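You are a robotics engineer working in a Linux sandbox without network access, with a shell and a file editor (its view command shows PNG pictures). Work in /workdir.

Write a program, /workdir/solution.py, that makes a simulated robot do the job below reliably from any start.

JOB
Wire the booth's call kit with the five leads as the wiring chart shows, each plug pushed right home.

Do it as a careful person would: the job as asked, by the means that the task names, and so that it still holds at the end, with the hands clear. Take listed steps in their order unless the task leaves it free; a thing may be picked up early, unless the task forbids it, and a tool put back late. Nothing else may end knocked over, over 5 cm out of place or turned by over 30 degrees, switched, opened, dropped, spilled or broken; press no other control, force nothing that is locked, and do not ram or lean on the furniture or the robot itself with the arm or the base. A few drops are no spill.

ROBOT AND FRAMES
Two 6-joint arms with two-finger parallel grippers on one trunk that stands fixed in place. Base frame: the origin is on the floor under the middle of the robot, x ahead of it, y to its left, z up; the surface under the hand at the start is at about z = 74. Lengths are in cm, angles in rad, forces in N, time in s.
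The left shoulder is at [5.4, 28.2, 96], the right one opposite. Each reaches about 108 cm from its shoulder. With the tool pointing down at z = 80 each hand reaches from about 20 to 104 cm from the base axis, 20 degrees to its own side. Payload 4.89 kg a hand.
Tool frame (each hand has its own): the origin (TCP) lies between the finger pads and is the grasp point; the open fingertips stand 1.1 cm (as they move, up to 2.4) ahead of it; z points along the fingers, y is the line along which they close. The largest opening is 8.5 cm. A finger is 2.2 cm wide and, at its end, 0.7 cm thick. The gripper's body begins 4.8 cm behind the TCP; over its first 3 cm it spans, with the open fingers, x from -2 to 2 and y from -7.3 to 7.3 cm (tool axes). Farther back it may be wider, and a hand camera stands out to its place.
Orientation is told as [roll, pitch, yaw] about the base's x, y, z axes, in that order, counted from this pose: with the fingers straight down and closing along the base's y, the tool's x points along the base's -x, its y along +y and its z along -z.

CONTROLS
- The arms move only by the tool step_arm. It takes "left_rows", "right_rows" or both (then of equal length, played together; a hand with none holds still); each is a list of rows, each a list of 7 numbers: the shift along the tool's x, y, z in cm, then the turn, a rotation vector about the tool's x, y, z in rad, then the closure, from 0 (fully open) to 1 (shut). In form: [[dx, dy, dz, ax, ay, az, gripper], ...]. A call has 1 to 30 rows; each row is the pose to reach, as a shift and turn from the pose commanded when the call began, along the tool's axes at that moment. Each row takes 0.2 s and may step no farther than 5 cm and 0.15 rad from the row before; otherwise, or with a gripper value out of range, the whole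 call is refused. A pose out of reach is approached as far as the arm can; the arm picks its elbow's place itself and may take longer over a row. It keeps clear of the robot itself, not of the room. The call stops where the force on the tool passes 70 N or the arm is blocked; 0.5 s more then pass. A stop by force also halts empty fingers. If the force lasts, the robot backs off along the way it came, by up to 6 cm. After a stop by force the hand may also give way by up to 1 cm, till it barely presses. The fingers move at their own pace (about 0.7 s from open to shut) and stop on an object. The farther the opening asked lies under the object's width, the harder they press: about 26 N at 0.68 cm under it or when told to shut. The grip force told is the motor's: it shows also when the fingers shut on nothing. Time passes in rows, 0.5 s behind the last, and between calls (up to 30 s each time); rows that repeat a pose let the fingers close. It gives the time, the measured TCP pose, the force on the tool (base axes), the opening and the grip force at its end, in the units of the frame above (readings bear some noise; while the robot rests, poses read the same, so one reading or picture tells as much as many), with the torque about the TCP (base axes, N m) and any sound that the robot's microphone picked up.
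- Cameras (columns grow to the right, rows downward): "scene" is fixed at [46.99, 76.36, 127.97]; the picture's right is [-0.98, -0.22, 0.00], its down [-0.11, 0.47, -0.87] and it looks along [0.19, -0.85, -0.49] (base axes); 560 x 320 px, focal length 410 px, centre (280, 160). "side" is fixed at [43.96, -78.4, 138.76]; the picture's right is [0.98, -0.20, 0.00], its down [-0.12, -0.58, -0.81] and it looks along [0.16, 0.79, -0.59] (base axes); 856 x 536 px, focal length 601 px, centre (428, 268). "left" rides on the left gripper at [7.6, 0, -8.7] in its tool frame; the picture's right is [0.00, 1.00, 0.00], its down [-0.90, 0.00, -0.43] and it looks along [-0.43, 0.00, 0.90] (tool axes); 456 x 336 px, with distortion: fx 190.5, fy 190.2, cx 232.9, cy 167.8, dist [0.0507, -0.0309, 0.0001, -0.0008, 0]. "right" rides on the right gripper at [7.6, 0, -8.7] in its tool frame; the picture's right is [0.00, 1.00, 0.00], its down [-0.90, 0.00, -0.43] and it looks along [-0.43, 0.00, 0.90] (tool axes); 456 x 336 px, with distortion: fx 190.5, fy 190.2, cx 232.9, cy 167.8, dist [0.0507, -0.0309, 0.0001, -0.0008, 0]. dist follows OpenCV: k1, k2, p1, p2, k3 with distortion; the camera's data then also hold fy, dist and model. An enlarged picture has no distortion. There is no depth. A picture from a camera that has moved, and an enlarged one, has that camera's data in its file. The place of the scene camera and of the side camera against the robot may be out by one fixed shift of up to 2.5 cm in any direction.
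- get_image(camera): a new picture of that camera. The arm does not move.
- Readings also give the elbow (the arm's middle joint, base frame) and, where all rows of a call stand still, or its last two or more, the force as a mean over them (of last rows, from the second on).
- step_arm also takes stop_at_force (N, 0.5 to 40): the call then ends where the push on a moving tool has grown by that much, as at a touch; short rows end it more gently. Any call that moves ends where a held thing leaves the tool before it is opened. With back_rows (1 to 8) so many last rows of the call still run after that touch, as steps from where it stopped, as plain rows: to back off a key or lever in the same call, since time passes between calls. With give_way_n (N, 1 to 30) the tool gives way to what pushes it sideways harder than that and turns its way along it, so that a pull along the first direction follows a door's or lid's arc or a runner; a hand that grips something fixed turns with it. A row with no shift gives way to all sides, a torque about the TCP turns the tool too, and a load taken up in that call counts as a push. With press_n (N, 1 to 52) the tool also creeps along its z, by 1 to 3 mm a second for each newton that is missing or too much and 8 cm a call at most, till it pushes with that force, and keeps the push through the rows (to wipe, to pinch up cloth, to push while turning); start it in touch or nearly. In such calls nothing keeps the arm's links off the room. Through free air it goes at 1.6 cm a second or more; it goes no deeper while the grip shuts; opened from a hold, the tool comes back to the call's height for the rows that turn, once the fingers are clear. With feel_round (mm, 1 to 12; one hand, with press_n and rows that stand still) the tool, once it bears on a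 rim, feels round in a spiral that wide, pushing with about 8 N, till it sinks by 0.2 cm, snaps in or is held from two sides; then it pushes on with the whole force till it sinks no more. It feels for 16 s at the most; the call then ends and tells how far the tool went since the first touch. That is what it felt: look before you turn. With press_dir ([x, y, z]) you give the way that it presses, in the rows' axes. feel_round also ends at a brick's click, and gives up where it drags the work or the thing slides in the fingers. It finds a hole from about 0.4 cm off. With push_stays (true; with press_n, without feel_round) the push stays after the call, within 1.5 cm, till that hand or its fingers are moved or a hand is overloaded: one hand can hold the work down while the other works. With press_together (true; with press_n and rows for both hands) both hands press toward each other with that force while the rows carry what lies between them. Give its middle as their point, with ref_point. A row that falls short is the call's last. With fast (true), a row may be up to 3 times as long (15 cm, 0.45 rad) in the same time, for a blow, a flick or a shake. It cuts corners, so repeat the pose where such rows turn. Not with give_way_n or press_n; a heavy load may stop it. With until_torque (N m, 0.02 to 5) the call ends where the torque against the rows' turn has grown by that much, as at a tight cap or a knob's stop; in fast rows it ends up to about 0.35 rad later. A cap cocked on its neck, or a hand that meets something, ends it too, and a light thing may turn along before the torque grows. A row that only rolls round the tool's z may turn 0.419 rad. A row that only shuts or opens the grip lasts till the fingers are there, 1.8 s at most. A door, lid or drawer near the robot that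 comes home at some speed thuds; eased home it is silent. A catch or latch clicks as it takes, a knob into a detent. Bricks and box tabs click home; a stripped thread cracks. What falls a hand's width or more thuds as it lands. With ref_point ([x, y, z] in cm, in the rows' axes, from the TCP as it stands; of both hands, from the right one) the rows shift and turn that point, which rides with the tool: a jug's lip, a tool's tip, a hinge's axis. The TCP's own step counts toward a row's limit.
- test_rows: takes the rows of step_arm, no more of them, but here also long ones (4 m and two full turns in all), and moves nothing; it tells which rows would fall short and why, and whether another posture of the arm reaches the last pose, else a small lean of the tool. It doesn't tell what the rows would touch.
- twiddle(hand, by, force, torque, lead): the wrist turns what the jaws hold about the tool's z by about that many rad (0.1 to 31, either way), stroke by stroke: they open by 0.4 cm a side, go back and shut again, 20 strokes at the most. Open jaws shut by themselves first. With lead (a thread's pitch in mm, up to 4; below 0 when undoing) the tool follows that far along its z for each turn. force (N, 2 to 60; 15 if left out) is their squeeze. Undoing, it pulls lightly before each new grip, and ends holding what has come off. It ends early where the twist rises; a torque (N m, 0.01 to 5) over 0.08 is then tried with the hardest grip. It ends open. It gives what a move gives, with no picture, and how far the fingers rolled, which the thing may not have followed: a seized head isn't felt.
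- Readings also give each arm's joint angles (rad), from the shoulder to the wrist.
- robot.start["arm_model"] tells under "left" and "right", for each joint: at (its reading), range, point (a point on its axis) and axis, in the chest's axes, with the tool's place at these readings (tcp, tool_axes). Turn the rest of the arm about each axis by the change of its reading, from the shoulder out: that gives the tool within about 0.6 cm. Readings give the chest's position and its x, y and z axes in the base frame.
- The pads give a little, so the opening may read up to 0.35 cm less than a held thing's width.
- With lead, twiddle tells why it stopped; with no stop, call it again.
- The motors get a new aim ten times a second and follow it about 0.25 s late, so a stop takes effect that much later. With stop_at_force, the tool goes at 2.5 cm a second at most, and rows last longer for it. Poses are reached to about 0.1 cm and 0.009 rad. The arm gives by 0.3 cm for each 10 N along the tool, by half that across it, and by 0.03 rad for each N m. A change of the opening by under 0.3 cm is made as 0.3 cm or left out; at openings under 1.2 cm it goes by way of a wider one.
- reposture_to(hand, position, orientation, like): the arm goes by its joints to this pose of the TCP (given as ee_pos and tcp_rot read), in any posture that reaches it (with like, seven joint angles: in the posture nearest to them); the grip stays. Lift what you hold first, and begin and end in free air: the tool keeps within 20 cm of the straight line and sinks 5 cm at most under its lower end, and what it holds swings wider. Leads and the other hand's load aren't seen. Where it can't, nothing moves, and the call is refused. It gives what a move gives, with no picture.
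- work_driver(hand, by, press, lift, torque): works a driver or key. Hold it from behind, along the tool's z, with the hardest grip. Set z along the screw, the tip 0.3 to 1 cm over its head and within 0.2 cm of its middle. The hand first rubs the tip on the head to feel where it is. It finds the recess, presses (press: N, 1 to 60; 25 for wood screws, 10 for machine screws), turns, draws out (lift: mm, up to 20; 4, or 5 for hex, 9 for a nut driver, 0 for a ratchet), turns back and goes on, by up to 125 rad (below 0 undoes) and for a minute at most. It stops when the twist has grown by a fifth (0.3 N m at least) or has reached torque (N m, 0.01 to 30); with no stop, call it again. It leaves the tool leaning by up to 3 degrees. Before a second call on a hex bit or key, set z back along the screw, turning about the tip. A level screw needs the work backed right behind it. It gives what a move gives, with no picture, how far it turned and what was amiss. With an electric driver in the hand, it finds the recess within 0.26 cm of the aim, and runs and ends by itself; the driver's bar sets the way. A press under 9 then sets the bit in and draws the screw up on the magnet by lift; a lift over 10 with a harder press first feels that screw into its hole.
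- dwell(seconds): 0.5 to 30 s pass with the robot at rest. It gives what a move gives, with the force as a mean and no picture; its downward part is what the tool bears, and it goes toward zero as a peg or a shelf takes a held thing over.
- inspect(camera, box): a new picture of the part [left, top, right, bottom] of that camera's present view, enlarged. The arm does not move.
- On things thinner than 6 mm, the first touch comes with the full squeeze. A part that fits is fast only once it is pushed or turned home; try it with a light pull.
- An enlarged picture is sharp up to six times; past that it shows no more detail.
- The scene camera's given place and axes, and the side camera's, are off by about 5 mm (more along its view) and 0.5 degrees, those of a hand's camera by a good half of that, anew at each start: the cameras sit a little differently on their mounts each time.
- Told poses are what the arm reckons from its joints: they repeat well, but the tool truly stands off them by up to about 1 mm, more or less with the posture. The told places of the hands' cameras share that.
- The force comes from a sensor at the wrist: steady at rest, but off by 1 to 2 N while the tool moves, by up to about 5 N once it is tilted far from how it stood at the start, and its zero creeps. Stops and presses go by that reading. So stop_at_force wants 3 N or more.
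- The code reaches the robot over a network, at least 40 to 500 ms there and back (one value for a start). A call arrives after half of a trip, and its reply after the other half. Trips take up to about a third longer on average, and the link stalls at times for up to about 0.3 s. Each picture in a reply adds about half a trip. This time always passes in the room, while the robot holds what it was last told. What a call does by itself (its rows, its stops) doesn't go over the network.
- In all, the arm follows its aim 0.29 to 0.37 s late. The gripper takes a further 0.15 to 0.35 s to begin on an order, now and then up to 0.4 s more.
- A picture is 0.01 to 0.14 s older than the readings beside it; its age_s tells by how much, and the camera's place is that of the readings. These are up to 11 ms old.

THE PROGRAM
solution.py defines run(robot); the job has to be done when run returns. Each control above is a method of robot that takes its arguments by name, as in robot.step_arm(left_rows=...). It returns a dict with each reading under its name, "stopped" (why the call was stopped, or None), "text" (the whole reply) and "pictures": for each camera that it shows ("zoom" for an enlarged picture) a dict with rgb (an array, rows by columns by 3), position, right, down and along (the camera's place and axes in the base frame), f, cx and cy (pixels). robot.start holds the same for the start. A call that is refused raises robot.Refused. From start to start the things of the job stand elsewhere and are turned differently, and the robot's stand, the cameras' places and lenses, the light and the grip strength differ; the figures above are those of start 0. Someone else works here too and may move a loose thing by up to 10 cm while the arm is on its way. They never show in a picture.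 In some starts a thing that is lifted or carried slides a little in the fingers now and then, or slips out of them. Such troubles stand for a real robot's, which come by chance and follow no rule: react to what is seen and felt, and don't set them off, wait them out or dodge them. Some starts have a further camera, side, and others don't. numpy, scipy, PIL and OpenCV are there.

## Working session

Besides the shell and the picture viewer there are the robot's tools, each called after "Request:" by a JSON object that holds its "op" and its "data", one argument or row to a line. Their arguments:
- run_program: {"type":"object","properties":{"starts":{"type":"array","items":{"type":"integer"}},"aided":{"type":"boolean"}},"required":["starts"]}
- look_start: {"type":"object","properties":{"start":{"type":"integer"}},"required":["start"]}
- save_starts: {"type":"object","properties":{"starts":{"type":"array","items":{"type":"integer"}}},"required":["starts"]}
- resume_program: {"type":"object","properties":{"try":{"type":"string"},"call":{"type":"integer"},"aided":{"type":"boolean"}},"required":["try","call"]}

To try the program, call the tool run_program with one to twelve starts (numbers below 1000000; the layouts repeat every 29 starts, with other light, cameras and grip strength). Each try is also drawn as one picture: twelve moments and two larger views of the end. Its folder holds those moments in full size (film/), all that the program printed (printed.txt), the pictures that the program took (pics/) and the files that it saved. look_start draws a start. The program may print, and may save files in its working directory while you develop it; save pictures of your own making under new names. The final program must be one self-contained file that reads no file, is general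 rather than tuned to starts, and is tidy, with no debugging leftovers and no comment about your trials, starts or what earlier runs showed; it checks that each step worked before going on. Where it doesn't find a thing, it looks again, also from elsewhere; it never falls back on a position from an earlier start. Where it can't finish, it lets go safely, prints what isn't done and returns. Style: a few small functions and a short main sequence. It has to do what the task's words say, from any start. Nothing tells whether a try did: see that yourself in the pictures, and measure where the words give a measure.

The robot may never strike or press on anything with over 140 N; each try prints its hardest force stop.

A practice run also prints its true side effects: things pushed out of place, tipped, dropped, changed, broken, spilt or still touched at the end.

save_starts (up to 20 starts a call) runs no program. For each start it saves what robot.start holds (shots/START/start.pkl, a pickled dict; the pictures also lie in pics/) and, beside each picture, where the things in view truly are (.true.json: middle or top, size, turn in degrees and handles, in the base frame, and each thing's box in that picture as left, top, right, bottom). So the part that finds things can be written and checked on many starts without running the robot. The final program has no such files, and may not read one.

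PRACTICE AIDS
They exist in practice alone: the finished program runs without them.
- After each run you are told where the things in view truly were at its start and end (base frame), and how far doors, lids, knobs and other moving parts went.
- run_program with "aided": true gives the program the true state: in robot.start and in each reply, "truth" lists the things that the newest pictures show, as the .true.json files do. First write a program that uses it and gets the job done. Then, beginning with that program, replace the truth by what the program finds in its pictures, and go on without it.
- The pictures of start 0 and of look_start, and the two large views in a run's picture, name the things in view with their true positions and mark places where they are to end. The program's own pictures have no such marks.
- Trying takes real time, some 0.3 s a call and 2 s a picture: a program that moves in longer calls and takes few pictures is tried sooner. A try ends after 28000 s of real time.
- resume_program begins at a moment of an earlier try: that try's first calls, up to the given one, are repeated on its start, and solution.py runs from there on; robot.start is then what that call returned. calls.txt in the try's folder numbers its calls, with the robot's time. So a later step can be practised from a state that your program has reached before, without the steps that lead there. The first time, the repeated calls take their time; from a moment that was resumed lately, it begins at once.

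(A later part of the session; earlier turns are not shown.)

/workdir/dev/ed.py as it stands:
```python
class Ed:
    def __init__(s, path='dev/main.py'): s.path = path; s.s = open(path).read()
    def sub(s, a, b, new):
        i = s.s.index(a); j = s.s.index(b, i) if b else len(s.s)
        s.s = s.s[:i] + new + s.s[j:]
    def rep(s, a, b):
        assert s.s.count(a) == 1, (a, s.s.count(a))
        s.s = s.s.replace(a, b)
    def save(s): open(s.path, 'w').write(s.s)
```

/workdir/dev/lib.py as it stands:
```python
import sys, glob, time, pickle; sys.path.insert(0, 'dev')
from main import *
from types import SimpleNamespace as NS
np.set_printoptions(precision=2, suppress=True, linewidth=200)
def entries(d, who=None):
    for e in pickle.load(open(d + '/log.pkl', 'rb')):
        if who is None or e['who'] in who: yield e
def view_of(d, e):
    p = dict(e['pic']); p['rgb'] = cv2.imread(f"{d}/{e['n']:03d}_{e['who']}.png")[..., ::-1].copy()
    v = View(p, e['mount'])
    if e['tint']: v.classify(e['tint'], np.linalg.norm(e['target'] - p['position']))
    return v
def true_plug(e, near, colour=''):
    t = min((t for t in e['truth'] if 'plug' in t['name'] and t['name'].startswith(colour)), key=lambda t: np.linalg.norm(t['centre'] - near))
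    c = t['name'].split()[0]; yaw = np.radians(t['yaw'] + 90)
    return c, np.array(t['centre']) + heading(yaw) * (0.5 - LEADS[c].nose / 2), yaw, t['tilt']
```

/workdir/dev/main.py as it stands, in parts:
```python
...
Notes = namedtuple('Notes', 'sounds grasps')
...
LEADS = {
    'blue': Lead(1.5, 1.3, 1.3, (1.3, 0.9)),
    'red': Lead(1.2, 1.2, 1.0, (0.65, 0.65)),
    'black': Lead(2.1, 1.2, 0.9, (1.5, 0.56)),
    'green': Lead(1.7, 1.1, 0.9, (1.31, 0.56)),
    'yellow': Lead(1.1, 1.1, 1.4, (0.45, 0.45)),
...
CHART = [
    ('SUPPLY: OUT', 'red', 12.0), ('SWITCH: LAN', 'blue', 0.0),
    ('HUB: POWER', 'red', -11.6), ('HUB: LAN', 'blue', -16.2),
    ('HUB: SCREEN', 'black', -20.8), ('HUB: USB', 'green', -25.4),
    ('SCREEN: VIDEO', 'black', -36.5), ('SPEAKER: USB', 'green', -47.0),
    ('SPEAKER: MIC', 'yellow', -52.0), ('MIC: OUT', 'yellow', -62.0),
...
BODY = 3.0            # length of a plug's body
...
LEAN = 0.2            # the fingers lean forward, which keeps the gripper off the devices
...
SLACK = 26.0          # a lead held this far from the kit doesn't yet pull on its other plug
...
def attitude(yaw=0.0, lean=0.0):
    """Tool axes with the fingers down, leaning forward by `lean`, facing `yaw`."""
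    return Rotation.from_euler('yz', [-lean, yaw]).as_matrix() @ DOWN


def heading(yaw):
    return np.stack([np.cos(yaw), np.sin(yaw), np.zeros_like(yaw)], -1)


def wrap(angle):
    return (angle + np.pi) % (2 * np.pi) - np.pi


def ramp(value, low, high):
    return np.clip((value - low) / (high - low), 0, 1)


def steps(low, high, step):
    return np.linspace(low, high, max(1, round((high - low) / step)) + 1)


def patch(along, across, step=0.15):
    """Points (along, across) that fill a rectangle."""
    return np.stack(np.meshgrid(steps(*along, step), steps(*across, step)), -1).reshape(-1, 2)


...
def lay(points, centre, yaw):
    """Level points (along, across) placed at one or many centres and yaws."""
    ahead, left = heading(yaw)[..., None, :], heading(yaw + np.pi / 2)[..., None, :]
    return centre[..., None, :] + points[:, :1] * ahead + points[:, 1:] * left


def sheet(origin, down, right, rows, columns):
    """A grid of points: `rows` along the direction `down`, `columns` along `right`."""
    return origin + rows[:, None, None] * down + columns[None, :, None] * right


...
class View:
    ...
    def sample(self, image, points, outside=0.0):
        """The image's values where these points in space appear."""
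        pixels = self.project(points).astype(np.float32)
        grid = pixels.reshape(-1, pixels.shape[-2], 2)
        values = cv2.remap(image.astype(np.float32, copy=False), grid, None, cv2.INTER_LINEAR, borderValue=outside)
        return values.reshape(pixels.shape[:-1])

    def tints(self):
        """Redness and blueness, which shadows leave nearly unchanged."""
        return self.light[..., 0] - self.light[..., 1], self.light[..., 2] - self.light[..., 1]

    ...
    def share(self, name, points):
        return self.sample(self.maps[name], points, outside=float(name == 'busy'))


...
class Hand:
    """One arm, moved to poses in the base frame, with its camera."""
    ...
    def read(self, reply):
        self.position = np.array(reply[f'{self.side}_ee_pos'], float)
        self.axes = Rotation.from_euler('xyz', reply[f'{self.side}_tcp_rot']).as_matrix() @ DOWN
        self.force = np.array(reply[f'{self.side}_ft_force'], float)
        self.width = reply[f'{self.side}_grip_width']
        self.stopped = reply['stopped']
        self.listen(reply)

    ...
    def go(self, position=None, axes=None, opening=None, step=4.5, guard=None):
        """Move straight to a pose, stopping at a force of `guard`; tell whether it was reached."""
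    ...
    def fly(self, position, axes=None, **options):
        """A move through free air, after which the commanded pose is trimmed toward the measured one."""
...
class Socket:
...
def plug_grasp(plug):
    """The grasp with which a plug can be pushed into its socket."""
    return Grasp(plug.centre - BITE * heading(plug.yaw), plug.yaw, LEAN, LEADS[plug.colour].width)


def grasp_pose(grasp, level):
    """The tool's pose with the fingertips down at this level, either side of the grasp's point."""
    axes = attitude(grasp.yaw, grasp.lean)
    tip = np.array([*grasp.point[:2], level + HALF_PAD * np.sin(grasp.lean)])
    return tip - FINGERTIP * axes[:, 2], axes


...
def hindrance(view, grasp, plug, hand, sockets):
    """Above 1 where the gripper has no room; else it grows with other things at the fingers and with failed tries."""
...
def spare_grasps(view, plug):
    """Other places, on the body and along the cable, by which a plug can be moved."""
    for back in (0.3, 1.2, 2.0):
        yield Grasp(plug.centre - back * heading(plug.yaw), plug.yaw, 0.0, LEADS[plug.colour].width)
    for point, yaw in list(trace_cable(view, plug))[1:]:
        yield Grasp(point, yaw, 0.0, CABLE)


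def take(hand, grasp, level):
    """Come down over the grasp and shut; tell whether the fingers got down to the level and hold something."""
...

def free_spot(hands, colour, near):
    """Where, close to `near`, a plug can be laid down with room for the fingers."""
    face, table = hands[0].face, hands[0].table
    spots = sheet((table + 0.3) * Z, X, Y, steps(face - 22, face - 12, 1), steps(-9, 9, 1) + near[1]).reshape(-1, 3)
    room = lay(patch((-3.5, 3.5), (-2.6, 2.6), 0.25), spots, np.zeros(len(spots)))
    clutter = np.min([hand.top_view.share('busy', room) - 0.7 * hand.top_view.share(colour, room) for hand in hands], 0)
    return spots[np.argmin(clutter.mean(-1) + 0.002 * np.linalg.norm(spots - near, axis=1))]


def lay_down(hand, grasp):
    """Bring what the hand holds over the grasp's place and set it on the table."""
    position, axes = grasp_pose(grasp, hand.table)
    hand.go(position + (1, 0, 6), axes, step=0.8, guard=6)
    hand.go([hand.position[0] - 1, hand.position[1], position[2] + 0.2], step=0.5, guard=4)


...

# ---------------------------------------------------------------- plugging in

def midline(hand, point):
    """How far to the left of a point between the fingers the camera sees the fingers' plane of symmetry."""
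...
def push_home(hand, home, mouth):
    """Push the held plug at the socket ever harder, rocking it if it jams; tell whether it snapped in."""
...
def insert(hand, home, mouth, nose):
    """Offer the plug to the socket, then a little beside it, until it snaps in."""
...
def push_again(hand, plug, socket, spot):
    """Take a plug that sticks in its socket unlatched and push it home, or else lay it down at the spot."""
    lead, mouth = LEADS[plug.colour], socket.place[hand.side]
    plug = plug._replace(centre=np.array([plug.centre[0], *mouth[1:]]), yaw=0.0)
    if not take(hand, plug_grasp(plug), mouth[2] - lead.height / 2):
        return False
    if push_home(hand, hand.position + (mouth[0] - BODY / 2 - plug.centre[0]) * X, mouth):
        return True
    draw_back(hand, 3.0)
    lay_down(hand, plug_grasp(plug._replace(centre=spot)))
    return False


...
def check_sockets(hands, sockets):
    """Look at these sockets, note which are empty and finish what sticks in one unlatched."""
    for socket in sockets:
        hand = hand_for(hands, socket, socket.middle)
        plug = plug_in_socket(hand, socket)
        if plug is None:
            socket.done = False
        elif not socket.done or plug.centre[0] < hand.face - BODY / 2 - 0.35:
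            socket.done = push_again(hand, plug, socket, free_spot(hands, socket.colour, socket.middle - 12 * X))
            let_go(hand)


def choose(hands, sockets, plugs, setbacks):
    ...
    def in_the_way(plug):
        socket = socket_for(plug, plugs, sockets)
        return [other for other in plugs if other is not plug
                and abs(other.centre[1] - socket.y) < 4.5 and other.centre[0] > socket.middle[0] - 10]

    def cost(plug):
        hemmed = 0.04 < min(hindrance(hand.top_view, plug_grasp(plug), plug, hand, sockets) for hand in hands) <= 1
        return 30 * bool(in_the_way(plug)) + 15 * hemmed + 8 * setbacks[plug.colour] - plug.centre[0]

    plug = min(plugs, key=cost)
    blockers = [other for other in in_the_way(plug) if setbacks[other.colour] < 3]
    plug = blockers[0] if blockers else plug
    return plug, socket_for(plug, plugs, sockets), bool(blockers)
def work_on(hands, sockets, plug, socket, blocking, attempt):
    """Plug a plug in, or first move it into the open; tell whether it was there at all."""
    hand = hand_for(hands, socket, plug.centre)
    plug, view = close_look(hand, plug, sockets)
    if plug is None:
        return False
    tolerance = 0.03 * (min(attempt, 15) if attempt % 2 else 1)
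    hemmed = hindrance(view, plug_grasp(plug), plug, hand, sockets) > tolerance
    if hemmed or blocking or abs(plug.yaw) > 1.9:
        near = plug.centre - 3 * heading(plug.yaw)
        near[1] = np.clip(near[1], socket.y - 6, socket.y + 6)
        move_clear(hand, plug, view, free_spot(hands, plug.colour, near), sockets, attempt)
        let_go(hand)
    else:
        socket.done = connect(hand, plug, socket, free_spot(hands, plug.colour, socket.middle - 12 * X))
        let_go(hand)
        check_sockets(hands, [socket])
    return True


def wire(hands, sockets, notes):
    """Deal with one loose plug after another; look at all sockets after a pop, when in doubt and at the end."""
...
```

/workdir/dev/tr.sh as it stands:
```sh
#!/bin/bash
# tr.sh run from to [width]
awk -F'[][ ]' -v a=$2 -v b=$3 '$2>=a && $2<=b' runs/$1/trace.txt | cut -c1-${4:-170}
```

View /workdir/v/m.png

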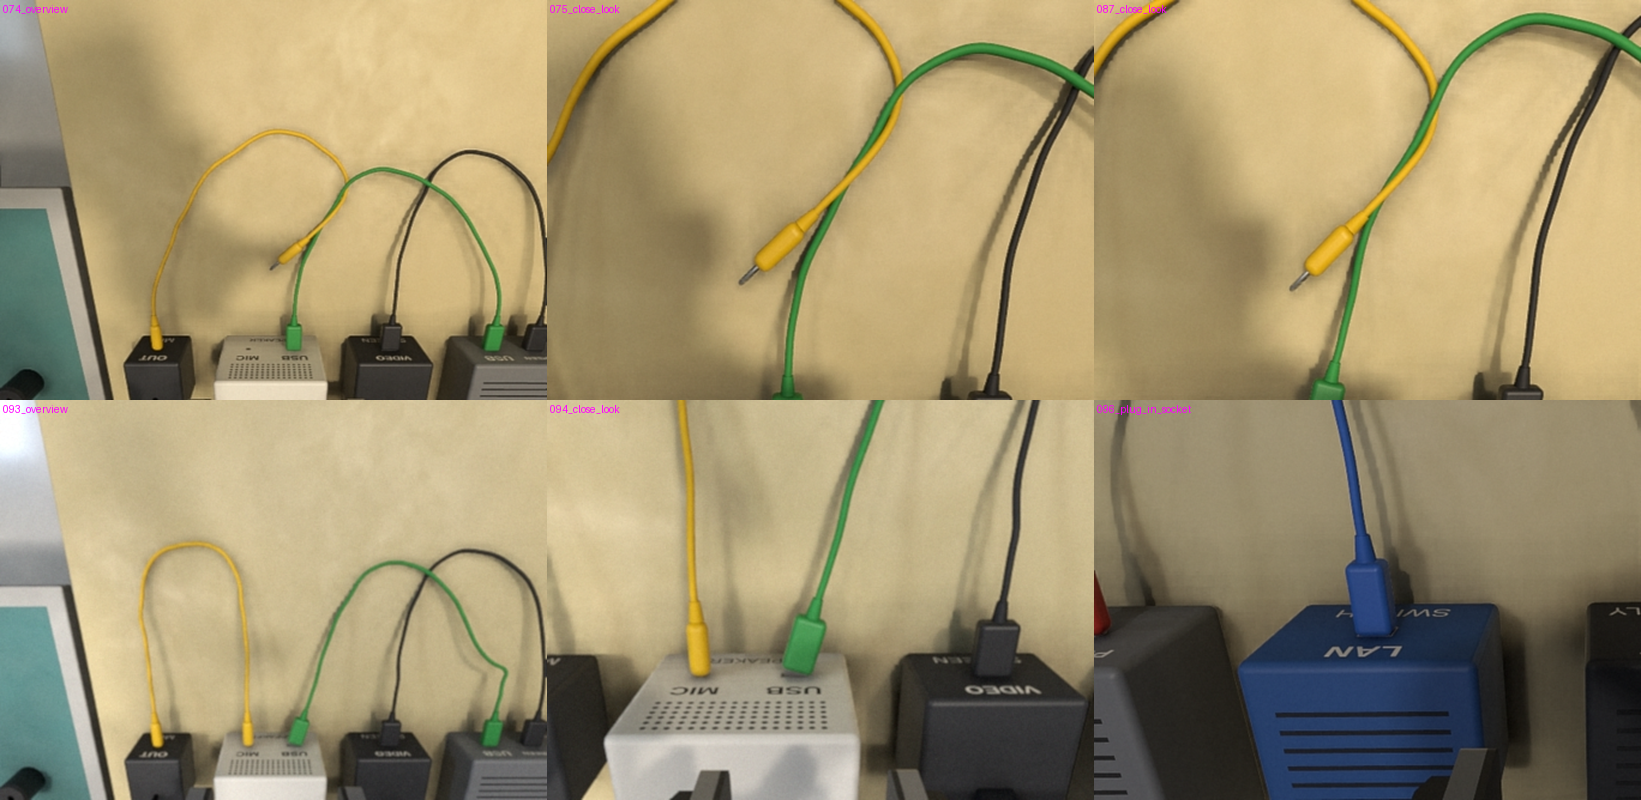

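```bash
cd /workdir; dev/tr.sh 015_start113 318 398 190 | grep -v "      insert"; python - <<'E'
import sys; sys.path.insert(0,'dev')
from lib import *
for e in entries('runs/015_start113'):
    if 78<=e['n']<=96:
        print(e['n'],e['who'],[(t['name'],t['centre'],t['yaw'],t['tilt']) for t in e['truth'] if t['name'].startswith('green') and 'plug' in t['name']], round(e['face'],2))
E
```

```text
[318 549s] overview -> [green(63.91,6.37,6;0.93)]
[318 549s] choose -> [green(63.91,6.37,6;0.93) HUB: USB False]
[321 554s] close_look left green(63.91,6.37,6;0.93)  -> [green(63.87,6.35,7;0.94) #76]
[321 554s] hindrance #76 G(63.6,6.3,7,l0.2,w1.7) green(63.87,6.35,7;0.94) left  -> 0.126
[321 554s] > move_clear left green(63.87,6.35,7;0.94) #76 [60.52  9.99 74.3 ]  0
[326 564s] take left G(58.7,4.8,41,l0.0,w0.4) 74.004 -> True
[328 572s] > lay_down left G(55.5,10.0,0,l0.0,w0.4)
[330 580s] lay_down -> None
[330 580s] move_clear -> None
[337 590s] overview -> [green(61.20,9.30,12;0.95)]
[337 590s] choose -> [green(61.20,9.30,12;0.95) HUB: USB False]
[340 594s] close_look left green(61.20,9.30,12;0.95)  -> [green(61.23,9.29,12;0.98) #79]
[340 594s] hindrance #79 G(60.9,9.2,12,l0.2,w1.7) green(61.23,9.29,12;0.98) left  -> 0.003
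[340 594s] > connect left green(61.23,9.29,12;0.98) HUB: USB [69.52  3.68 74.3 ]
[345 603s] take left G(60.9,9.2,12,l0.2,w1.7) 74.004 -> True
[348 613s]    truth 80 green plug [-0.11  0.03  0.04] 0.0 90 [79.9, 81.0]
[348 613s] midline left [74.16  3.67 80.46] -> 0.180
[351 621s]       push_home l [78.73, 3.55, 80.2] [0.004, -0.197, 0.0] F [-1.7, 0.0, -0.6] w 1.67 31.3 STOP
[352 622s]       push_home l [78.78, 3.55, 80.2] [0.003, -0.197, 0.004] F [-11.6, 3.1, 2.6] w 1.67 31.7 
[353 624s]       push_home l [78.96, 3.56, 80.2] [0.002, -0.194, 0.002] F [-12.9, 1.7, 1.6] w 1.67 32.2 
[354 625s]       push_home l [79.03, 3.56, 80.21] [0.004, -0.19, 0.004] F [-15.8, 3.1, 2.2] w 1.67 31.9 
[355 626s]       push_home l [79.43, 3.56, 80.18] [0.002, -0.195, 0.002] F [-11.2, 2.0, 0.4] w 1.67 31.8  heard: snap
[356 627s]       push_home l [79.41, 3.57, 80.16] [0.0, -0.202, 0.002] F [-1.3, -0.2, -0.9] w 1.67 31.7 
[356 627s] push_home left [79.3   3.56 80.17] [81.52  3.74 78.  ] -> True
[356 627s] insert left [79.3   3.56 80.17] [81.52  3.74 78.  ] 0.900 -> True
[356 627s] connect -> True
[362 635s] plug_in_socket left HUB: USB -> green(80.02,3.72,-1;0.95)
[364 638s] plug_in_socket left SUPPLY: OUT -> red(80.05,41.14,0;0.96)
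[366 640s] plug_in_socket left SWITCH: LAN -> blue(80.04,29.06,0;0.87)
[368 642s] plug_in_socket left HUB: POWER -> red(80.07,17.54,-2;0.96)
[370 644s] plug_in_socket left HUB: LAN -> blue(80.03,12.88,-2;0.93)
[372 646s] plug_in_socket left HUB: SCREEN -> black(80.15,8.29,-1;0.82)
[375 649s] plug_in_socket left HUB: USB -> green(80.06,3.72,-1;0.94)
[378 654s] plug_in_socket right SCREEN: VIDEO -> black(80.12,-7.40,0;0.87)
[380 657s] plug_in_socket right SPEAKER: USB -> None
[382 659s] plug_in_socket right SPEAKER: MIC -> yellow(80.03,-23.03,1;0.96)
[384 661s] plug_in_socket right MIC: OUT -> yellow(80.03,-33.04,0;0.95)
[388 667s] overview -> [green(81.21,-17.23,-18;0.68)]
[388 667s] choose -> [green(81.21,-17.23,-18;0.68) SPEAKER: USB False]
[390 670s] close_look right green(81.21,-17.23,-18;0.68)  -> [green(80.78,-17.42,-18;0.85) #94]
[390 670s] hindrance #94 G(80.5,-17.3,-18,l0.2,w1.7) green(80.78,-17.42,-18;0.85) right  -> 2.495
[390 670s] > move_clear right green(80.78,-17.42,-18;0.85) #94 [ 69.52 -18.49  74.3 ]  0
[395 681s] take right G(75.5,-15.8,-16,l0.0,w0.4) 74.028 -> True
[396 682s]       move_clear r [75.31, -15.71, 76.53] [-0.004, -0.004, -0.268] F [0.1, 1.3, 1.4] w 0.31 29.5 STOP heard: pop, thud
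[396 682s] move_clear -> None
78 overview [('green plug', [61.0, 9.2, 74.6], -78.0, 90), ('green plug', [79.7, -17.4, 78.0], -108.0, 91)] 81.43
79 close_look [('green plug', [61.0, 9.2, 74.6], -78.0, 90), ('green plug', [79.7, -17.4, 78.0], -108.0, 91)] 81.52
80 midline [('green plug', [74.0, 3.7, 80.5], -90.0, 90), ('green plug', [79.7, -17.4, 77.9], -107.0, 91)] 81.52
81 plug_in_socket [('green plug', [79.9, 3.6, 78.0], -90.0, 90), ('green plug', [79.7, -17.4, 77.9], -107.0, 91)] 81.52
82 plug_in_socket [('green plug', [79.9, 3.6, 78.0], -90.0, 90), ('green plug', [79.7, -17.4, 77.9], -107.0, 91)] 81.52
83 plug_in_socket [('green plug', [79.9, 3.6, 78.0], -90.0, 90), ('green plug', [79.7, -17.4, 77.9], -107.0, 91)] 81.52
84 plug_in_socket [('green plug', [79.9, 3.6, 78.0], -90.0, 90), ('green plug', [79.7, -17.4, 77.9], -107.0, 91)] 81.52
85 plug_in_socket [('green plug', [79.9, 3.6, 78.0], -90.0, 90), ('green plug', [79.7, -17.4, 77.9], -107.0, 91)] 81.52
86 plug_in_socket [('green plug', [79.9, 3.6, 78.0], -90.0, 90), ('green plug', [79.7, -17.4, 77.9], -107.0, 91)] 81.52
87 plug_in_socket [('green plug', [79.9, 3.6, 78.0], -90.0, 90), ('green plug', [79.7, -17.4, 77.9], -107.0, 91)] 81.52
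88 plug_in_socket [('green plug', [79.9, 3.6, 78.0], -90.0, 90), ('green plug', [79.7, -17.4, 77.9], -107.0, 91)] 81.43
89 plug_in_socket [('green plug', [79.9, 3.6, 78.0], -90.0, 90), ('green plug', [79.7, -17.4, 77.9], -107.0, 91)] 81.43
90 plug_in_socket [('green plug', [79.9, 3.6, 78.0], -90.0, 90), ('green plug', [79.7, -17.4, 77.9], -107.0, 91)] 81.43
91 plug_in_socket [('green plug', [79.9, 3.6, 78.0], -90.0, 90), ('green plug', [79.7, -17.4, 77.9], -107.0, 91)] 81.43
92 overview [('green plug', [79.9, 3.6, 78.0], -90.0, 90), ('green plug', [79.7, -17.4, 77.9], -107.0, 91)] 81.52
93 overview [('green plug', [79.9, 3.6, 78.0], -90.0, 90), ('green plug', [79.7, -17.4, 77.9], -107.0, 91)] 81.43
94 close_look [('green plug', [79.9, 3.6, 78.0], -90.0, 90), ('green plug', [79.7, -17.4, 77.9], -107.0, 91)] 81.43
95 plug_in_socket [('green plug', [79.9, 3.6, 78.0], -90.0, 90), ('green plug', [79.0, -17.9, 74.5], -115.0, 90)] 81.52
96 plug_in_socket [('green plug', [79.9, 3.6, 78.0], -90.0, 90), ('green plug', [79.0, -17.9, 74.5], -115.0, 90)] 81.52
```

```bash
cd /workdir; cat > dev/t31.py <<'E'
import sys,re,glob
from collections import Counter
rows=[]
for d in sys.argv[1:]:
    L=open(d+'/trace.txt').read().split('\n')
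    cur=None
    for l in L:
        m=re.search(r'\] hindrance #(\d+) .* -> ([\d.]+)',l)
        if m: h=float(m[2]); n=int(m[1])
        m=re.search(r'\] > (connect|move_clear|push_again) (\w+) (\w+)\(([-\d.]+),([-\d.]+),([-\d]+)',l)
        if m:
            cur=dict(d=d[5:],act=m[1],col=m[3],yaw=int(m[6]),h=h,n=n,pop=0,thud=0,take=None,res=None,w=None,stop=0,x=float(m[4]),y=float(m[5]),reach=0); rows.append(cur)
        if cur is None: continue
        if 'heard' in l: cur['pop']+='pop' in l; cur['thud']+='thud' in l
        m=re.search(r'\] take \w+ G\(([-\d.]+),([-\d.]+),.*w([\d.]+)\) .* -> (\w+)',l)
        if m: cur['take']=m[4]=='True'; cur['w']=float(m[3]); cur['reach']=round(((float(m[1])-cur['x'])**2+(float(m[2])-cur['y'])**2)**.5,1)
        if re.search(r'  (move_clear|connect) [lr] .*STOP',l): cur['stop']+=1
        m=re.search(r'\] connect -> (\w+)',l)
        if m: cur['res']=m[1]=='True'
print(Counter((r['act'],r['w']==0.4) for r in rows))
print('connect failures / pops')
for r in rows:
    if r['act']=='connect' and (not r['res'] or r['pop'] or r['h']>0.03) and '015_start109' not in r['d'] and '015_start105' not in r['d']: print(' ',r['d'],r['n'],r['col'],'h',r['h'],'take',r['take'],'res',r['res'],'stop',r['stop'],'POP'*r['pop'],'THUD'*r['thud'])
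print('move_clear')
for r in rows:
    if r['act']=='move_clear' and '015_start109' not in r['d'] and '015_start105' not in r['d']: print(' ',r['d'],r['n'],r['col'],r['yaw'],'h',r['h'],'pinch' if r['w']==0.4 else 'body',r['reach'],'' if r['take'] else 'NOTAKE','STOP'*r['stop'],'POP'*r['pop'],'THUD'*r['thud'])
E
python dev/t31.py runs/014_* runs/015_*
```

```text
Counter({('connect', False): 287, ('move_clear', True): 71, ('move_clear', False): 30})
connect failures / pops
  014_start14 49 green h 0.008 take False res False stop 0  
  014_start14 63 green h 0.003 take False res False stop 0  
  014_start14 88 green h 0.052 take False res False stop 0  
  014_start14 92 green h 0.106 take False res False stop 0  
  014_start14 99 green h 0.061 take True res True stop 0  
  014_start22 80 green h 0.047 take False res False stop 0  
  014_start22 87 green h 0.052 take True res True stop 0  
  014_start25 68 blue h 0.01 take False res False stop 0  
  014_start27 83 black h 0.05 take True res True stop 0  
  014_start95 56 red h 0.025 take False res False stop 0  
move_clear
  014_start14 72 green 4 h 0.159 body 1.2 NOTAKE   
  014_start14 75 green 3 h 0.22 pinch 10.2    
  014_start14 96 green 46 h 0.151 pinch 6.5    
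  014_start22 74 green -16 h 0.071 pinch 5.5 NOTAKE   
  014_start22 77 green 47 h 0.154 pinch 4.5    
  014_start22 84 green 50 h 0.097 pinch 9.3    
  014_start24 69 green 6 h 0.066 pinch 4.5    
  014_start24 77 green -34 h 0.051 pinch 7.5    
  014_start27 59 green -10 h 0.136 pinch 8.5    
  014_start27 67 black 12 h 0.0 body 0.3    
  014_start27 80 black 44 h 0.095 pinch 5.4    
  014_start63 73 black -21 h 4.109 pinch 9.5 NOTAKE   
  014_start63 106 black -19 h 4.099 pinch 9.5  STOP POP 
  014_start90 74 blue 10 h 0.08 pinch 5.5    
  014_start91 74 green 0 h 0.133 pinch 4.5    
  014_start91 77 green 38 h 0.048 body 2.0    
  014_start93 69 black 12 h 0.0 body 0.3    
  014_start93 77 black 143 h 0.0 body 2.0    
  014_start95 53 yellow 17 h 0.201 pinch 5.5    
  014_start95 65 blue -35 h 0.0 body 0.3 NOTAKE   
  014_start95 68 blue -35 h 0.05 pinch 7.6    
  014_start95 81 green 26 h 0.162 pinch 4.5    
  014_start95 84 green 57 h 0.07 pinch 4.5    
  014_start99 62 blue -32 h 0.18 pinch 4.5    
  014_start99 75 red 47 h 0.157 body 0.3    
  015_start100 42 blue 5 h 0.043 pinch 6.5    
  015_start100 75 green 50 h 0.218 pinch 4.5    
  015_start101 64 green 4 h 0.262 pinch 10.2    
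  015_start101 72 blue -27 h 0.155 pinch 7.7    
  015_start101 80 blue 10 h 0.165 pinch 7.2    
  015_start103 73 red -28 h 0.166 pinch 4.5    
  015_start110 27 black -33 h 1.148 pinch 4.5    
  015_start110 75 yellow -48 h 0.232 pinch 4.4  STOP  
  015_start110 78 yellow -44 h 0.248 body 2.0  STOP  
  015_start110 81 yellow -46 h 0.192 pinch 4.4  STOP  
  015_start110 84 yellow -46 h 0.201 pinch 5.5  STOP  
  015_start110 87 yellow -46 h 0.202 pinch 4.5   POP THUD
  015_start110 105 green 168 h 0.0 body 0.3    
  015_start110 108 green 130 h 0.0 body 2.0    
  015_start110 111 green 160 h 0.039 pinch 7.2  STOP  
  015_start110 114 green 180 h 4.147 body 0.3    
  015_start110 117 green 27 h 0.172 pinch 7.2    
  015_start113 28 black 12 h 1.625 pinch 4.5    
  015_start113 76 green 7 h 0.126 pinch 5.4    
  015_start113 94 green -18 h 2.495 pinch 5.5  STOP POP THUD
  015_start113 107 green -24 h 1.126 pinch 5.5    
  015_start115 73 green 23 h 0.15 pinch 4.5    
  015_start115 76 green 47 h 0.159 pinch 7.4    
  015_start121 44 black 16 h 3.744 pinch 6.5    
  015_start124 53 yellow 17 h 0.178 pinch 5.5    
  015_start124 61 red -22 h 0.041 pinch 4.5    
  015_start124 69 blue -41 h 0.1 pinch 5.5    
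  015_start124 82 green 25 h 0.144 pinch 5.5    
  015_start92 43 black 15 h 3.785 pinch 6.5    
  015_start92 66 yellow 12 h 0.094 pinch 5.5    
  015_start97 72 green 27 h 0.164 pinch 4.5    
  015_start97 75 green 48 h 0.205 pinch 7.4    
  015_start97 78 green 26 h 0.116 pinch 5.5    
```

```bash
cd /workdir; dev/tr.sh 015_start109 376 428 150; sed -n 370,378p runs/015_start109/calls.txt | cut -c1-200
```

```text
[376 591s]    truth 84 green plug [ 0.18 -0.02  0.65] 1.0 64 [79.6, 82.7]
[376 591s] midline right [ 74.17 -11.48  80.55] -> -0.090
[377 594s]       insert r [77.57, -11.34, 80.15] [-0.002, -0.199, 0.002] F [-1.0, -0.9, 0.4] w 1.73 42.7 
[378 595s]       insert r [77.57, -11.33, 80.17] [-0.002, -0.199, 0.002] F [-1.0, -1.2, 0.3] w 1.73 43.0 
[379 598s]       push_home r [78.4, -11.36, 80.16] [-0.002, -0.199, 0.002] F [-0.7, -0.6, -0.5] w 1.73 42.6 STOP
[380 599s]       push_home r [78.42, -11.35, 80.19] [0.0, -0.192, -0.002] F [-13.3, -1.7, 1.5] w 1.73 42.6 
[381 600s]       push_home r [78.43, -11.35, 80.2] [0.002, -0.188, -0.002] F [-16.3, -1.1, 2.0] w 1.73 42.4 
[382 601s]       push_home r [78.45, -11.34, 80.21] [0.0, -0.183, -0.003] F [-22.1, -2.2, 3.8] w 1.68 43.4 
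[383 603s]       push_home r [78.4, -11.36, 80.15] [0.002, -0.204, -0.002] F [-1.4, -0.8, 0.1] w 1.68 43.0 
[383 603s] push_home right [ 79.26 -11.36  80.16] [ 81.53 -11.45  78.02] -> False
[385 605s]       insert r [77.58, -11.37, 80.37] [0.003, -0.204, -0.002] F [-0.8, -0.8, 0.4] w 1.68 42.9 
[386 608s]       push_home r [78.54, -11.33, 80.6] [0.004, -0.208, -0.002] F [-2.5, -0.7, 3.0] w 1.68 42.6 STOP
[387 609s]       push_home r [78.63, -11.33, 80.6] [-0.004, -0.19, -0.002] F [-10.8, -1.9, 4.5] w 1.68 42.9 
[388 610s]       push_home r [78.65, -11.33, 80.6] [-0.004, -0.185, -0.002] F [-16.8, -1.5, 5.5] w 1.68 43.3 
[389 611s]       push_home r [78.68, -11.34, 80.6] [-0.002, -0.18, 0.0] F [-22.0, -1.2, 5.8] w 1.68 42.5 
[390 613s]       push_home r [78.63, -11.34, 80.55] [0.0, -0.199, -0.002] F [-3.6, -1.3, 2.7] w 1.68 42.9 
[390 613s] push_home right [ 79.26 -11.36  80.16] [ 81.53 -11.45  78.02] -> False
[392 615s]       insert r [77.64, -11.4, 79.8] [-0.003, -0.197, 0.0] F [-0.4, -0.1, 0.3] w 1.68 42.7 
[393 618s]       push_home r [78.43, -11.38, 79.81] [-0.002, -0.19, 0.0] F [-2.0, -1.1, 0.5] w 1.68 42.8 STOP
[394 619s]       push_home r [78.42, -11.38, 79.79] [-0.002, -0.195, -0.002] F [-13.6, -1.7, 2.4] w 1.68 42.8 
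[395 620s]       push_home r [78.43, -11.38, 79.8] [0.0, -0.19, 0.0] F [-19.5, -1.2, 3.6] w 1.68 42.5 
[396 622s]       push_home r [78.39, -11.39, 79.76] [0.0, -0.208, 0.0] F [-2.0, -1.0, -0.2] w 1.68 43.1 
[396 622s] push_home right [ 79.26 -11.36  80.16] [ 81.53 -11.45  78.02] -> False
[398 624s]       insert r [77.55, -11.22, 80.15] [0.0, -0.208, 0.0] F [-0.9, -1.0, 0.1] w 1.68 43.2 
[399 627s]       push_home r [78.4, -11.25, 80.13] [0.0, -0.204, -0.002] F [-1.9, -0.7, -0.1] w 1.68 42.6 STOP
[400 628s]       push_home r [78.42, -11.23, 80.17] [-0.002, -0.195, -0.002] F [-11.8, -2.3, 1.1] w 1.68 42.9 
[401 629s]       push_home r [78.43, -11.23, 80.18] [-0.002, -0.19, -0.002] F [-17.3, -1.7, 2.3] w 1.68 43.1 
[402 630s]       push_home r [78.45, -11.21, 80.18] [-0.004, -0.185, -0.002] F [-23.9, -3.1, 5.7] w 1.68 42.5 
[403 632s]       push_home r [78.4, -11.22, 80.14] [0.0, -0.204, -0.002] F [-2.3, -0.6, 0.0] w 1.68 42.9 
[403 632s] push_home right [ 79.26 -11.36  80.16] [ 81.53 -11.45  78.02] -> False
[405 634s]       insert r [77.57, -11.5, 80.12] [0.0, -0.204, -0.002] F [-0.6, -0.6, 0.2] w 1.68 42.3 
[406 637s]       push_home r [78.41, -11.53, 80.15] [-0.002, -0.197, -0.002] F [-1.3, -0.5, -0.3] w 1.68 42.6 STOP
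[407 638s]       push_home r [78.42, -11.53, 80.15] [0.0, -0.196, 0.003] F [-10.9, -1.9, 1.2] w 1.68 43.5 
[408 639s]       push_home r [78.44, -11.52, 80.16] [0.0, -0.19, 0.002] F [-18.2, -3.0, 2.8] w 1.68 42.4 
[409 640s]       push_home r [78.46, -11.51, 80.18] [0.0, -0.182, 0.0] F [-23.1, -2.5, 3.8] w 1.68 43.1 
[410 642s]       push_home r [78.4, -11.52, 80.13] [0.002, -0.203, 0.002] F [-1.7, -0.7, 0.0] w 1.68 42.4 
[410 642s] push_home right [ 79.26 -11.36  80.16] [ 81.53 -11.45  78.02] -> False
[412 644s]       insert r [77.55, -11.36, 80.56] [0.002, -0.204, 0.002] F [-0.8, -1.3, 0.0] w 1.68 43.2 
[413 647s]       push_home r [78.56, -11.32, 80.62] [0.004, -0.203, 0.002] F [-2.2, -1.2, -0.3] w 1.68 42.6 STOP
[414 648s]       push_home r [78.6, -11.31, 80.63] [0.0, -0.194, 0.0] F [-11.0, -1.9, 0.9] w 1.68 43.2 
[415 649s]       push_home r [78.61, -11.3, 80.62] [-0.002, -0.188, 0.002] F [-15.9, -1.4, 2.5] w 1.68 42.9 
[416 651s]       push_home r [78.63, -11.3, 80.63] [-0.002, -0.182, 0.0] F [-23.4, -3.2, 3.1] w 1.68 42.9 
[417 652s]       push_home r [78.56, -11.32, 80.59] [0.0, -0.202, 0.002] F [-2.6, -1.2, -0.4] w 1.68 42.6 
[417 652s] push_home right [ 79.26 -11.36  80.16] [ 81.53 -11.45  78.02] -> False
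[419 655s]       insert r [77.57, -11.41, 79.7] [0.0, -0.202, 0.002] F [0.2, -1.2, 0.5] w 1.68 43.4 
[420 658s]       push_home r [78.43, -11.37, 79.71] [-0.002, -0.197, 0.002] F [-1.6, -0.9, -0.1] w 1.68 42.3 STOP
[421 659s]       push_home r [78.44, -11.37, 79.73] [0.002, -0.192, 0.0] F [-11.6, -2.8, 2.1] w 1.68 42.6 
[422 660s]       push_home r [78.45, -11.37, 79.74] [0.002, -0.187, 0.0] F [-17.3, -2.1, 3.2] w 1.68 42.5 
[423 661s]       push_home r [78.47, -11.36, 79.75] [0.0, -0.182, 0.0] F [-23.5, -3.4, 4.9] w 1.68 42.8 
[424 662s]       push_home r [78.42, -11.38, 79.7] [0.003, -0.201, 0.0] F [-2.1, -1.0, -0.4] w 1.68 42.9 
[424 662s] push_home right [ 79.26 -11.36  80.16] [ 81.53 -11.45  78.02] -> False
[425 664s] insert right [ 79.26 -11.36  80.16] [ 81.53 -11.45  78.02] 0.900 -> False
[426 666s] > lay_down right G(69.2,-11.4,0,l0.2,w1.7)
[428 672s] lay_down -> None
[428 672s] connect -> False
370 574.5 s step_arm
371 576.7 s step_arm
372 578.7 s step_arm
373 580.2 s step_arm
374 583.4 s step_arm
375 591.1 s step_arm
376 591.2 s inspect
377 594.0 s step_arm
378 594.9 s step_arm
```

```bash
cd /workdir; cat > dev/e6.py <<'E'
from ed import Ed
e=Ed()
e.rep("""X, Y, Z = np.eye(3)
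""","""# Ways to offer a plug to its socket: so far to the left, so far higher, with its nose pitched up so much.
OFFERS = ((0, 0, 0), (0, 0.2, 0), (0, -0.2, 0), (0, 0.25, 0.22), (0, 0.4, 0.44),
          (0.18, 0, 0), (-0.18, 0, 0), (0, 0.4, 0), (0, -0.4, 0))
X, Y, Z = np.eye(3)
""")
e.rep("""        strength = {'red': red / 0.8, 'green': -red / 0.7 * ramp(-blue, -0.15, 0.0),
                    'blue': (blue - red - 0.2) / 0.8, 'yellow': -blue / 0.8 * ramp(red, -0.2, -0.05)}
""","""        strength = {'red': red / 0.8,
                    'green': -red / 0.7 * ramp(-blue, -0.15, 0.0),
                    'blue': (blue - red - 0.2) / 0.8 * ramp(blue, 0.0, 0.15),
                    'yellow': -blue / 0.8 * ramp(red, -0.2, -0.05)}
""")
e.sub("def push_home(","def push_again(",'''def push_home(hand, home, axes, mouth):
    """Push the held plug at the socket ever harder, rocking it if it jams; tell whether it snapped in."""
    sounds, rest = hand.notes.sounds, hand.force[0]
    sounds['snap'] = 0
    hand.go([home[0] - 0.2, *hand.aim[1:]], step=0.12, guard=8)
    line, push = np.array([home[0], *hand.aim[1:]]), hand.aim[0] - home[0] + 0.15
    rocks, rock = iter((0.05, -0.05, 0.1, -0.1)), 0.0
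    while not sounds['snap'] and hand.holding and hand.position[0] < home[0] + 0.6:
        if rest - hand.force[0] < 19 and push < 1.5:
            push += 0.2
        elif hand.position[0] < home[0] - 0.55 or (rock := next(rocks, None)) is None:
            break
        turn = Rotation.from_rotvec(-rock * Y).as_matrix()
        hand.go(mouth + turn @ (line - mouth) + push * X, turn @ axes, step=0.2)
        if hand.stopped:
            break
    hand.go([hand.position[0] - 0.05, *hand.aim[1:]], step=0.3)
    return sounds['snap'] > 0


def draw_back(hand, distance, axes=None):
    hand.go(hand.position - distance * X, axes, step=0.3, guard=25)


def insert(hand, tip, mouth, nose):
    """Offer the held plug, whose nose ends at `tip` in the tool frame, to the socket until it snaps in."""
    for left, up, pitch in OFFERS:
        axes = attitude(0, LEAN + pitch)
        home = mouth + (nose, left, up) - axes @ tip
        ready = home - (nose + 0.8) * X
        hand.go(ready, axes, step=0.5, guard=8)
        if hand.stopped:
            break
        hand.fly(ready, axes, step=0.6)
        if push_home(hand, home, axes, mouth):
            return True
        draw_back(hand, hand.position[0] - ready[0], axes)
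        if hand.stopped or not hand.holding:
            break
    return False


def connect(hand, plug, socket, spot):
    """Pick a plug up and push it home in the socket, or else lay it down at the spot."""
    lead, axes, mouth = LEADS[plug.colour], attitude(0, LEAN), socket.place[hand.side]
    if not take(hand, plug_grasp(plug), hand.table) or abs(hand.width - lead.width) > 0.17:
        return False
    seat = hand.axes.T @ (plug.centre - hand.position) * (1, 0, 1)
    staging = mouth + (-BODY / 2 - lead.nose - 5, 0, 2.5) - axes @ seat
    hand.go([min(hand.position[0], hand.face - 6), hand.position[1], staging[2]], step=0.5, guard=6)
    if hand.holding and hand.go(staging, axes, step=0.8, guard=6):
        tip = seat + axes.T @ (BODY / 2 + lead.nose, midline(hand, hand.position + hand.axes @ seat), 0)
        if insert(hand, tip, mouth, lead.nose):
            return True
        draw_back(hand, 2.0)
    if hand.holding:
        lay_down(hand, plug_grasp(plug._replace(centre=spot, yaw=0.0)))
    return False


''')
e.rep("""    if push_home(hand, hand.position + (mouth[0] - BODY / 2 - plug.centre[0]) * X, mouth):
        return True
    draw_back(hand, 3.0)
""","""    if push_home(hand, hand.position + (mouth[0] - BODY / 2 - plug.centre[0]) * X, axes, mouth):
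        return True
    draw_back(hand, 3.0, axes)
""")
e.rep("""    lead, mouth = LEADS[plug.colour], socket.place[hand.side]
    plug = plug._replace""","""    lead, axes, mouth = LEADS[plug.colour], attitude(0, LEAN), socket.place[hand.side]
    plug = plug._replace""")
e.rep("tolerance = 0.03 * (min(attempt, 15) if attempt % 2 else 1)","tolerance = 0.03 + 0.06 * min(attempt, 7) * (attempt % 2)")
e.save()
E
python dev/e6.py; cat > dev/t32.py <<'E'
from lib import *
# blue tint of green and blue plugs
import collections
R=collections.defaultdict(list)
for d in sys.argv[1:]:
    for e in entries(d,['close_look']):
        c,cen,yaw,tilt=true_plug(e,e['target'])
        if c not in('green','blue'): continue
        v=view_of(d,e)
        top=lay(patch((-1.2,1.2),(-.45,.45),.1),cen,np.array(yaw))
        r,b=[v.sample(t-z,top) for t,z in zip(v.tints(),e['tint'])]
        R[c].append((np.median(r),np.percentile(b,20),np.median(b),np.percentile(b,80),v.share('blue',top).mean(),v.share('green',top).mean()))
for c,r in R.items(): print(c,len(r)); print(np.percentile(r,[0,5,50,95,100],axis=0))
E
python dev/t32.py runs/014_* runs/015_*
```

```text
green 164
[[-1.01 -0.49 -0.45 -0.43  0.    0.44]
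 [-0.99 -0.46 -0.44 -0.42  0.    0.88]
 [-0.75 -0.33 -0.3  -0.27  0.    1.  ]
 [-0.54 -0.19 -0.16 -0.14  0.    1.  ]
 [-0.17 -0.15 -0.11  0.14  0.    1.  ]]
blue 55
[[-0.54  0.56  0.63  0.64  0.88  0.  ]
 [-0.49  0.62  0.64  0.67  1.    0.  ]
 [-0.36  0.67  0.69  0.7   1.    0.  ]
 [-0.31  0.76  0.78  0.79  1.    0.  ]
 [-0.3   0.79  0.8   0.81  1.    0.  ]]
```

```bash
cd /workdir; cat > dev/t33.py <<'E'
import sys,re,glob,numpy as np
sys.path.insert(0,'dev')
from main import CHART
seen=set(); tot={}
for d in sorted(glob.glob('runs/01[2345]_*')):
    lay=int(d.split('start')[1])%29
    if lay in seen: continue
    T=open(d+'/trace.txt').read()
    ov=re.search(r'overview -> (.*)',T)[1]
    P=[(c,float(x),float(y)) for c,x,y in re.findall(r'(\w+)\(([-\d.]+),([-\d.]+),',ov)]
    if len(P)<10: continue
    seen.add(lay)
    m=re.search(r'survey left.*face ([\d.]+) table [\d.]+ \[ *([-\d.]+)',T); face,ysw=float(m[1]),float(m[2])
    S=[(c,ysw+o) for _,c,o in CHART]
    def target(p):
        mate=[q for q in P if q[0]==p[0] and q is not p][0]; ys=[y for c,y in S if c==p[0]]
        return ys[0] if p[2]>mate[2] else ys[1]
    out=[]
    for w in (0,6,12,20):
        left=list(P); buried=set(); moved=0
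        def covers(p,left):
            ys=[y for c,y in S if c==p[0]]
            return [q for q in left if q[0]!=p[0] and min(ys)-3<q[2]<max(ys)+3 and q[1]>face-24]
        def way(p,left): return [q for q in left if q is not p and abs(q[2]-target(p))<4.5 and q[1]>face-10]
        while left:
            p=min(left,key=lambda p:30*bool(way(p,left))-p[1]+w*len(covers(p,left)))
            moved+=bool(way(p,left))
            left.remove(p)
            if not any(q[0]==p[0] for q in left): buried|=set(covers(p,left))
        out.append((len(buried),moved)); tot[w]=tot.get(w,0)+np.array(out[-1])
    print(lay,out)
print(tot)
E
python dev/t33.py | tail -32
```

```text
10 [(2, 0), (1, 0), (0, 0), (0, 0)]
11 [(2, 0), (1, 0), (1, 0), (1, 0)]
12 [(3, 0), (0, 0), (0, 0), (0, 0)]
13 [(3, 0), (2, 0), (2, 0), (2, 0)]
14 [(1, 0), (0, 0), (0, 0), (0, 0)]
15 [(2, 0), (1, 0), (1, 0), (1, 0)]
16 [(1, 1), (1, 1), (1, 1), (1, 1)]
17 [(3, 0), (2, 0), (1, 0), (1, 0)]
18 [(4, 0), (3, 0), (2, 0), (1, 0)]
7 [(2, 0), (2, 0), (1, 0), (1, 0)]
9 [(3, 0), (3, 0), (2, 0), (2, 0)]
19 [(1, 0), (0, 0), (0, 0), (0, 0)]
20 [(1, 1), (1, 1), (1, 1), (1, 1)]
21 [(3, 0), (3, 0), (2, 0), (2, 0)]
22 [(3, 0), (1, 0), (1, 0), (1, 0)]
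23 [(2, 0), (1, 0), (1, 0), (1, 0)]
24 [(2, 0), (1, 0), (1, 0), (0, 0)]
25 [(1, 0), (0, 0), (0, 0), (0, 0)]
26 [(3, 0), (1, 0), (1, 0), (0, 0)]
27 [(2, 1), (1, 1), (1, 1), (1, 1)]
28 [(5, 0), (3, 0), (2, 0), (2, 0)]
0 [(3, 0), (1, 0), (1, 0), (1, 0)]
2 [(2, 0), (2, 0), (1, 0), (1, 0)]
1 [(1, 0), (1, 0), (1, 0), (1, 0)]
3 [(2, 0), (0, 0), (0, 0), (0, 0)]
4 [(3, 0), (2, 0), (1, 0), (1, 0)]
6 [(2, 1), (2, 1), (2, 1), (2, 1)]
8 [(2, 1), (1, 1), (0, 1), (0, 1)]
5 [(3, 0), (2, 0), (1, 0), (1, 0)]
{0: array([67,  5]), 6: array([39,  5]), 12: array([28,  5]), 20: array([25,  5])}
```

```bash
cd /workdir; cat > dev/e7.py <<'E'
from ed import Ed
e=Ed()
e.rep('''    def cost(plug):
        hemmed = 0.04 < min(hindrance(hand.top_view, plug_grasp(plug), plug, hand, sockets) for hand in hands) <= 1
        return 30 * bool(in_the_way(plug)) + 15 * hemmed + 8 * setbacks[plug.colour] - plug.centre[0]
''','''    def cost(plug):
        hemmed = 0.04 < min(hindrance(hand.top_view, plug_grasp(plug), plug, hand, sockets) for hand in hands) <= 1
        high, low = (s.y for s in sockets if s.colour == plug.colour)
        under_loop = sum(other.colour != plug.colour and low - 3 < other.centre[1] < high + 3 for other in plugs)
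        return (30 * bool(in_the_way(plug)) + 15 * hemmed + 10 * min(under_loop, 2)
                + 8 * setbacks[plug.colour] - plug.centre[0])
''')
e.sub("def free_spot(","# ---------------------------------------------------------------- plugging in",'''def free_spot(hands, sockets, plug, near):
    """The plug as it could be laid down close to `near`, with room for the fingers and with its lead slack."""
    face, table, yaw = hands[0].face, hands[0].table, np.clip(plug.yaw, -0.9, 0.9)
    spots = sheet((table + 0.3) * Z, X, Y, steps(face - 22, face - 12, 1), steps(-9, 9, 1) + near[1]).reshape(-1, 3)
    room = lay(patch((-3.5, 3.5), (-2.6, 2.6), 0.25), spots, np.full(len(spots), yaw))
    clutter = np.min([hand.top_view.share('busy', room) - 0.7 * hand.top_view.share(plug.colour, room) for hand in hands], 0)
    cost = clutter.mean(-1) + 0.002 * np.linalg.norm(spots - near, axis=1)
    for socket in sockets:
        if socket.colour == plug.colour and socket.done:
            cost += 0.005 * np.maximum(np.linalg.norm(spots - socket.middle, axis=1) - SLACK, 0)
    return plug._replace(centre=spots[cost.argmin()], yaw=yaw)


def lay_down(hand, grasp):
    """Bring what the hand holds over the grasp's place and set it on the table."""
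    position, axes = grasp_pose(grasp, hand.table)
    ahead = heading(grasp.yaw)
    hand.go(position + ahead + 6 * Z, axes, step=0.8, guard=6)
    hand.go([*(hand.position - ahead)[:2], position[2] + 0.2], step=0.5, guard=4)


def move_clear(hand, plug, view, spot, sockets, attempt):
    """Draw a plug back from under what crosses it and lay it down at the spot; later attempts grip elsewhere."""
    options = []
    for grasp in spare_grasps(view, plug):
        turned = grasp if abs(grasp.yaw) < 2.0 else grasp._replace(yaw=wrap(grasp.yaw + np.pi))
        reach = np.linalg.norm(grasp.point - plug.centre)
        cost = hindrance(view, turned, plug, hand, sockets) + 0.004 * abs(reach - 3 * (attempt % 4))
        options.append((cost, reach, grasp, turned))
    cost, reach, grasp, turned = min(options, key=lambda option: option[0])
    if cost > 1 or not take(hand, turned, hand.table):
        return
    gripped = hand.position
    hand.go(gripped - (reach + 3) * heading(grasp.yaw) + 1.5 * Z, step=0.5, guard=6)
    if np.linalg.norm(hand.position - gripped) > 2:
        hand.go(hand.position + 4.5 * Z, step=0.5, guard=6)
        yaw = np.clip(turned.yaw + spot.yaw - plug.yaw, -1.6, 1.6)
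        point = spot.centre + Rotation.from_euler('z', yaw - turned.yaw).apply(grasp.point - plug.centre)
        point[0] = max(point[0], hand.face - SLACK)
        lay_down(hand, turned._replace(point=point, yaw=yaw))


''')
e.rep("lay_down(hand, plug_grasp(plug._replace(centre=spot, yaw=0.0)))","lay_down(hand, plug_grasp(spot))")
e.rep("lay_down(hand, plug_grasp(plug._replace(centre=spot)))","lay_down(hand, plug_grasp(spot))")
e.rep("free_spot(hands, socket.colour, socket.middle - 12 * X)","free_spot(hands, sockets, plug, socket.middle - 12 * X)")
e.rep("free_spot(hands, plug.colour, near)","free_spot(hands, sockets, plug, near)")
e.rep("free_spot(hands, plug.colour, socket.middle - 12 * X)","free_spot(hands, sockets, plug, socket.middle - 12 * X)")
e.save()
E
python dev/e7.py; python -c "
import sys; sys.path.insert(0,'dev'); import main"; grep -n "free_spot" dev/main.py
```

```text
572:def free_spot(hands, sockets, plug, near):
728:            socket.done = push_again(hand, plug, socket, free_spot(hands, sockets, plug, socket.middle - 12 * X))
763:        move_clear(hand, plug, view, free_spot(hands, sockets, plug, near), sockets, attempt)
766:        socket.done = connect(hand, plug, socket, free_spot(hands, sockets, plug, socket.middle - 12 * X))
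```

```bash
cd /workdir; cat > dev/mkresume.py <<'E'
import sys,re,pickle,numpy as np
d=sys.argv[1]
log=pickle.load(open(d+'/log.pkl','rb')); T=open(d+'/trace.txt').read()
st={}
for side in ('left','right'):
    e=[e for e in log if e['side']==side and e['tint']][0]
    ys=re.search(r'survey '+side+r'.*table [\d.]+ \[(.*)\]',T)[1].split()
    st[side]=dict(mount=list(map(float,e['mount'])),tint=e['tint'],face=float(e['face']),table=float(e['table']),ys=list(map(float,ys)))
todo=sys.argv[2].split(',')
src=open('dev/main.py').read()+f'''

_ST={st!r}
def run(robot):
    notes = Notes(Counter(), [])
    hands = Hand(robot, 'left', notes), Hand(robot, 'right', notes)
    sockets = [Socket(*entry) for entry in CHART]
    for h in hands:
        s=_ST[h.side]; h.mount=np.array(s['mount']); h.table_tint=s['tint']; h.face=s['face']; h.table=s['table']; h.opening=4.0
        mine=sockets[:len(s['ys'])] if h.side=='left' else sockets[-len(s['ys']):]
        for k,y in zip(mine,s['ys']): k.place[h.side]=np.array([h.face,y+k.offset,h.table+4])
    for i,k in enumerate(sockets): k.done=str(i) not in {todo!r}
    wire(hands, sockets, notes)
    print([k.name for k in sockets if not k.done])
'''+open('dev/wrap.py').read()
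open('solution.py','w').write(src)
E
python dev/mkresume.py runs/015_start109 5; dev/tr.sh 015_start109 355 368; grep -n "^358 \|^359 \|^360 \|^361 \|^362 " runs/015_start109/calls.txt
```

```text
[355 547s] > lay_down right G(55.5,-12.4,0,l0.0,w0.4)
[357 557s] lay_down -> None
[357 557s] move_clear -> None
[365 566s] overview -> [green(56.55,-11.00,43;0.80)]
[365 566s] choose -> [green(56.55,-11.00,43;0.80) HUB: USB False]
[368 570s] close_look right green(56.55,-11.00,43;0.80)  -> [green(56.64,-11.23,58;0.99) #83]
[368 570s] hindrance #83 G(56.5,-11.5,58,l0.2,w1.7) green(56.64,-11.23,58;0.99) right  -> 0.024
[368 570s] > connect right green(56.64,-11.23,58;0.99) HUB: USB [ 69.54 -11.42  74.33]
358:358 558.4 s step_arm
359:359 559.7 s step_arm
360:360 561.3 s step_arm
361:361 562.4 s step_arm
362:362 563.8 s step_arm
```

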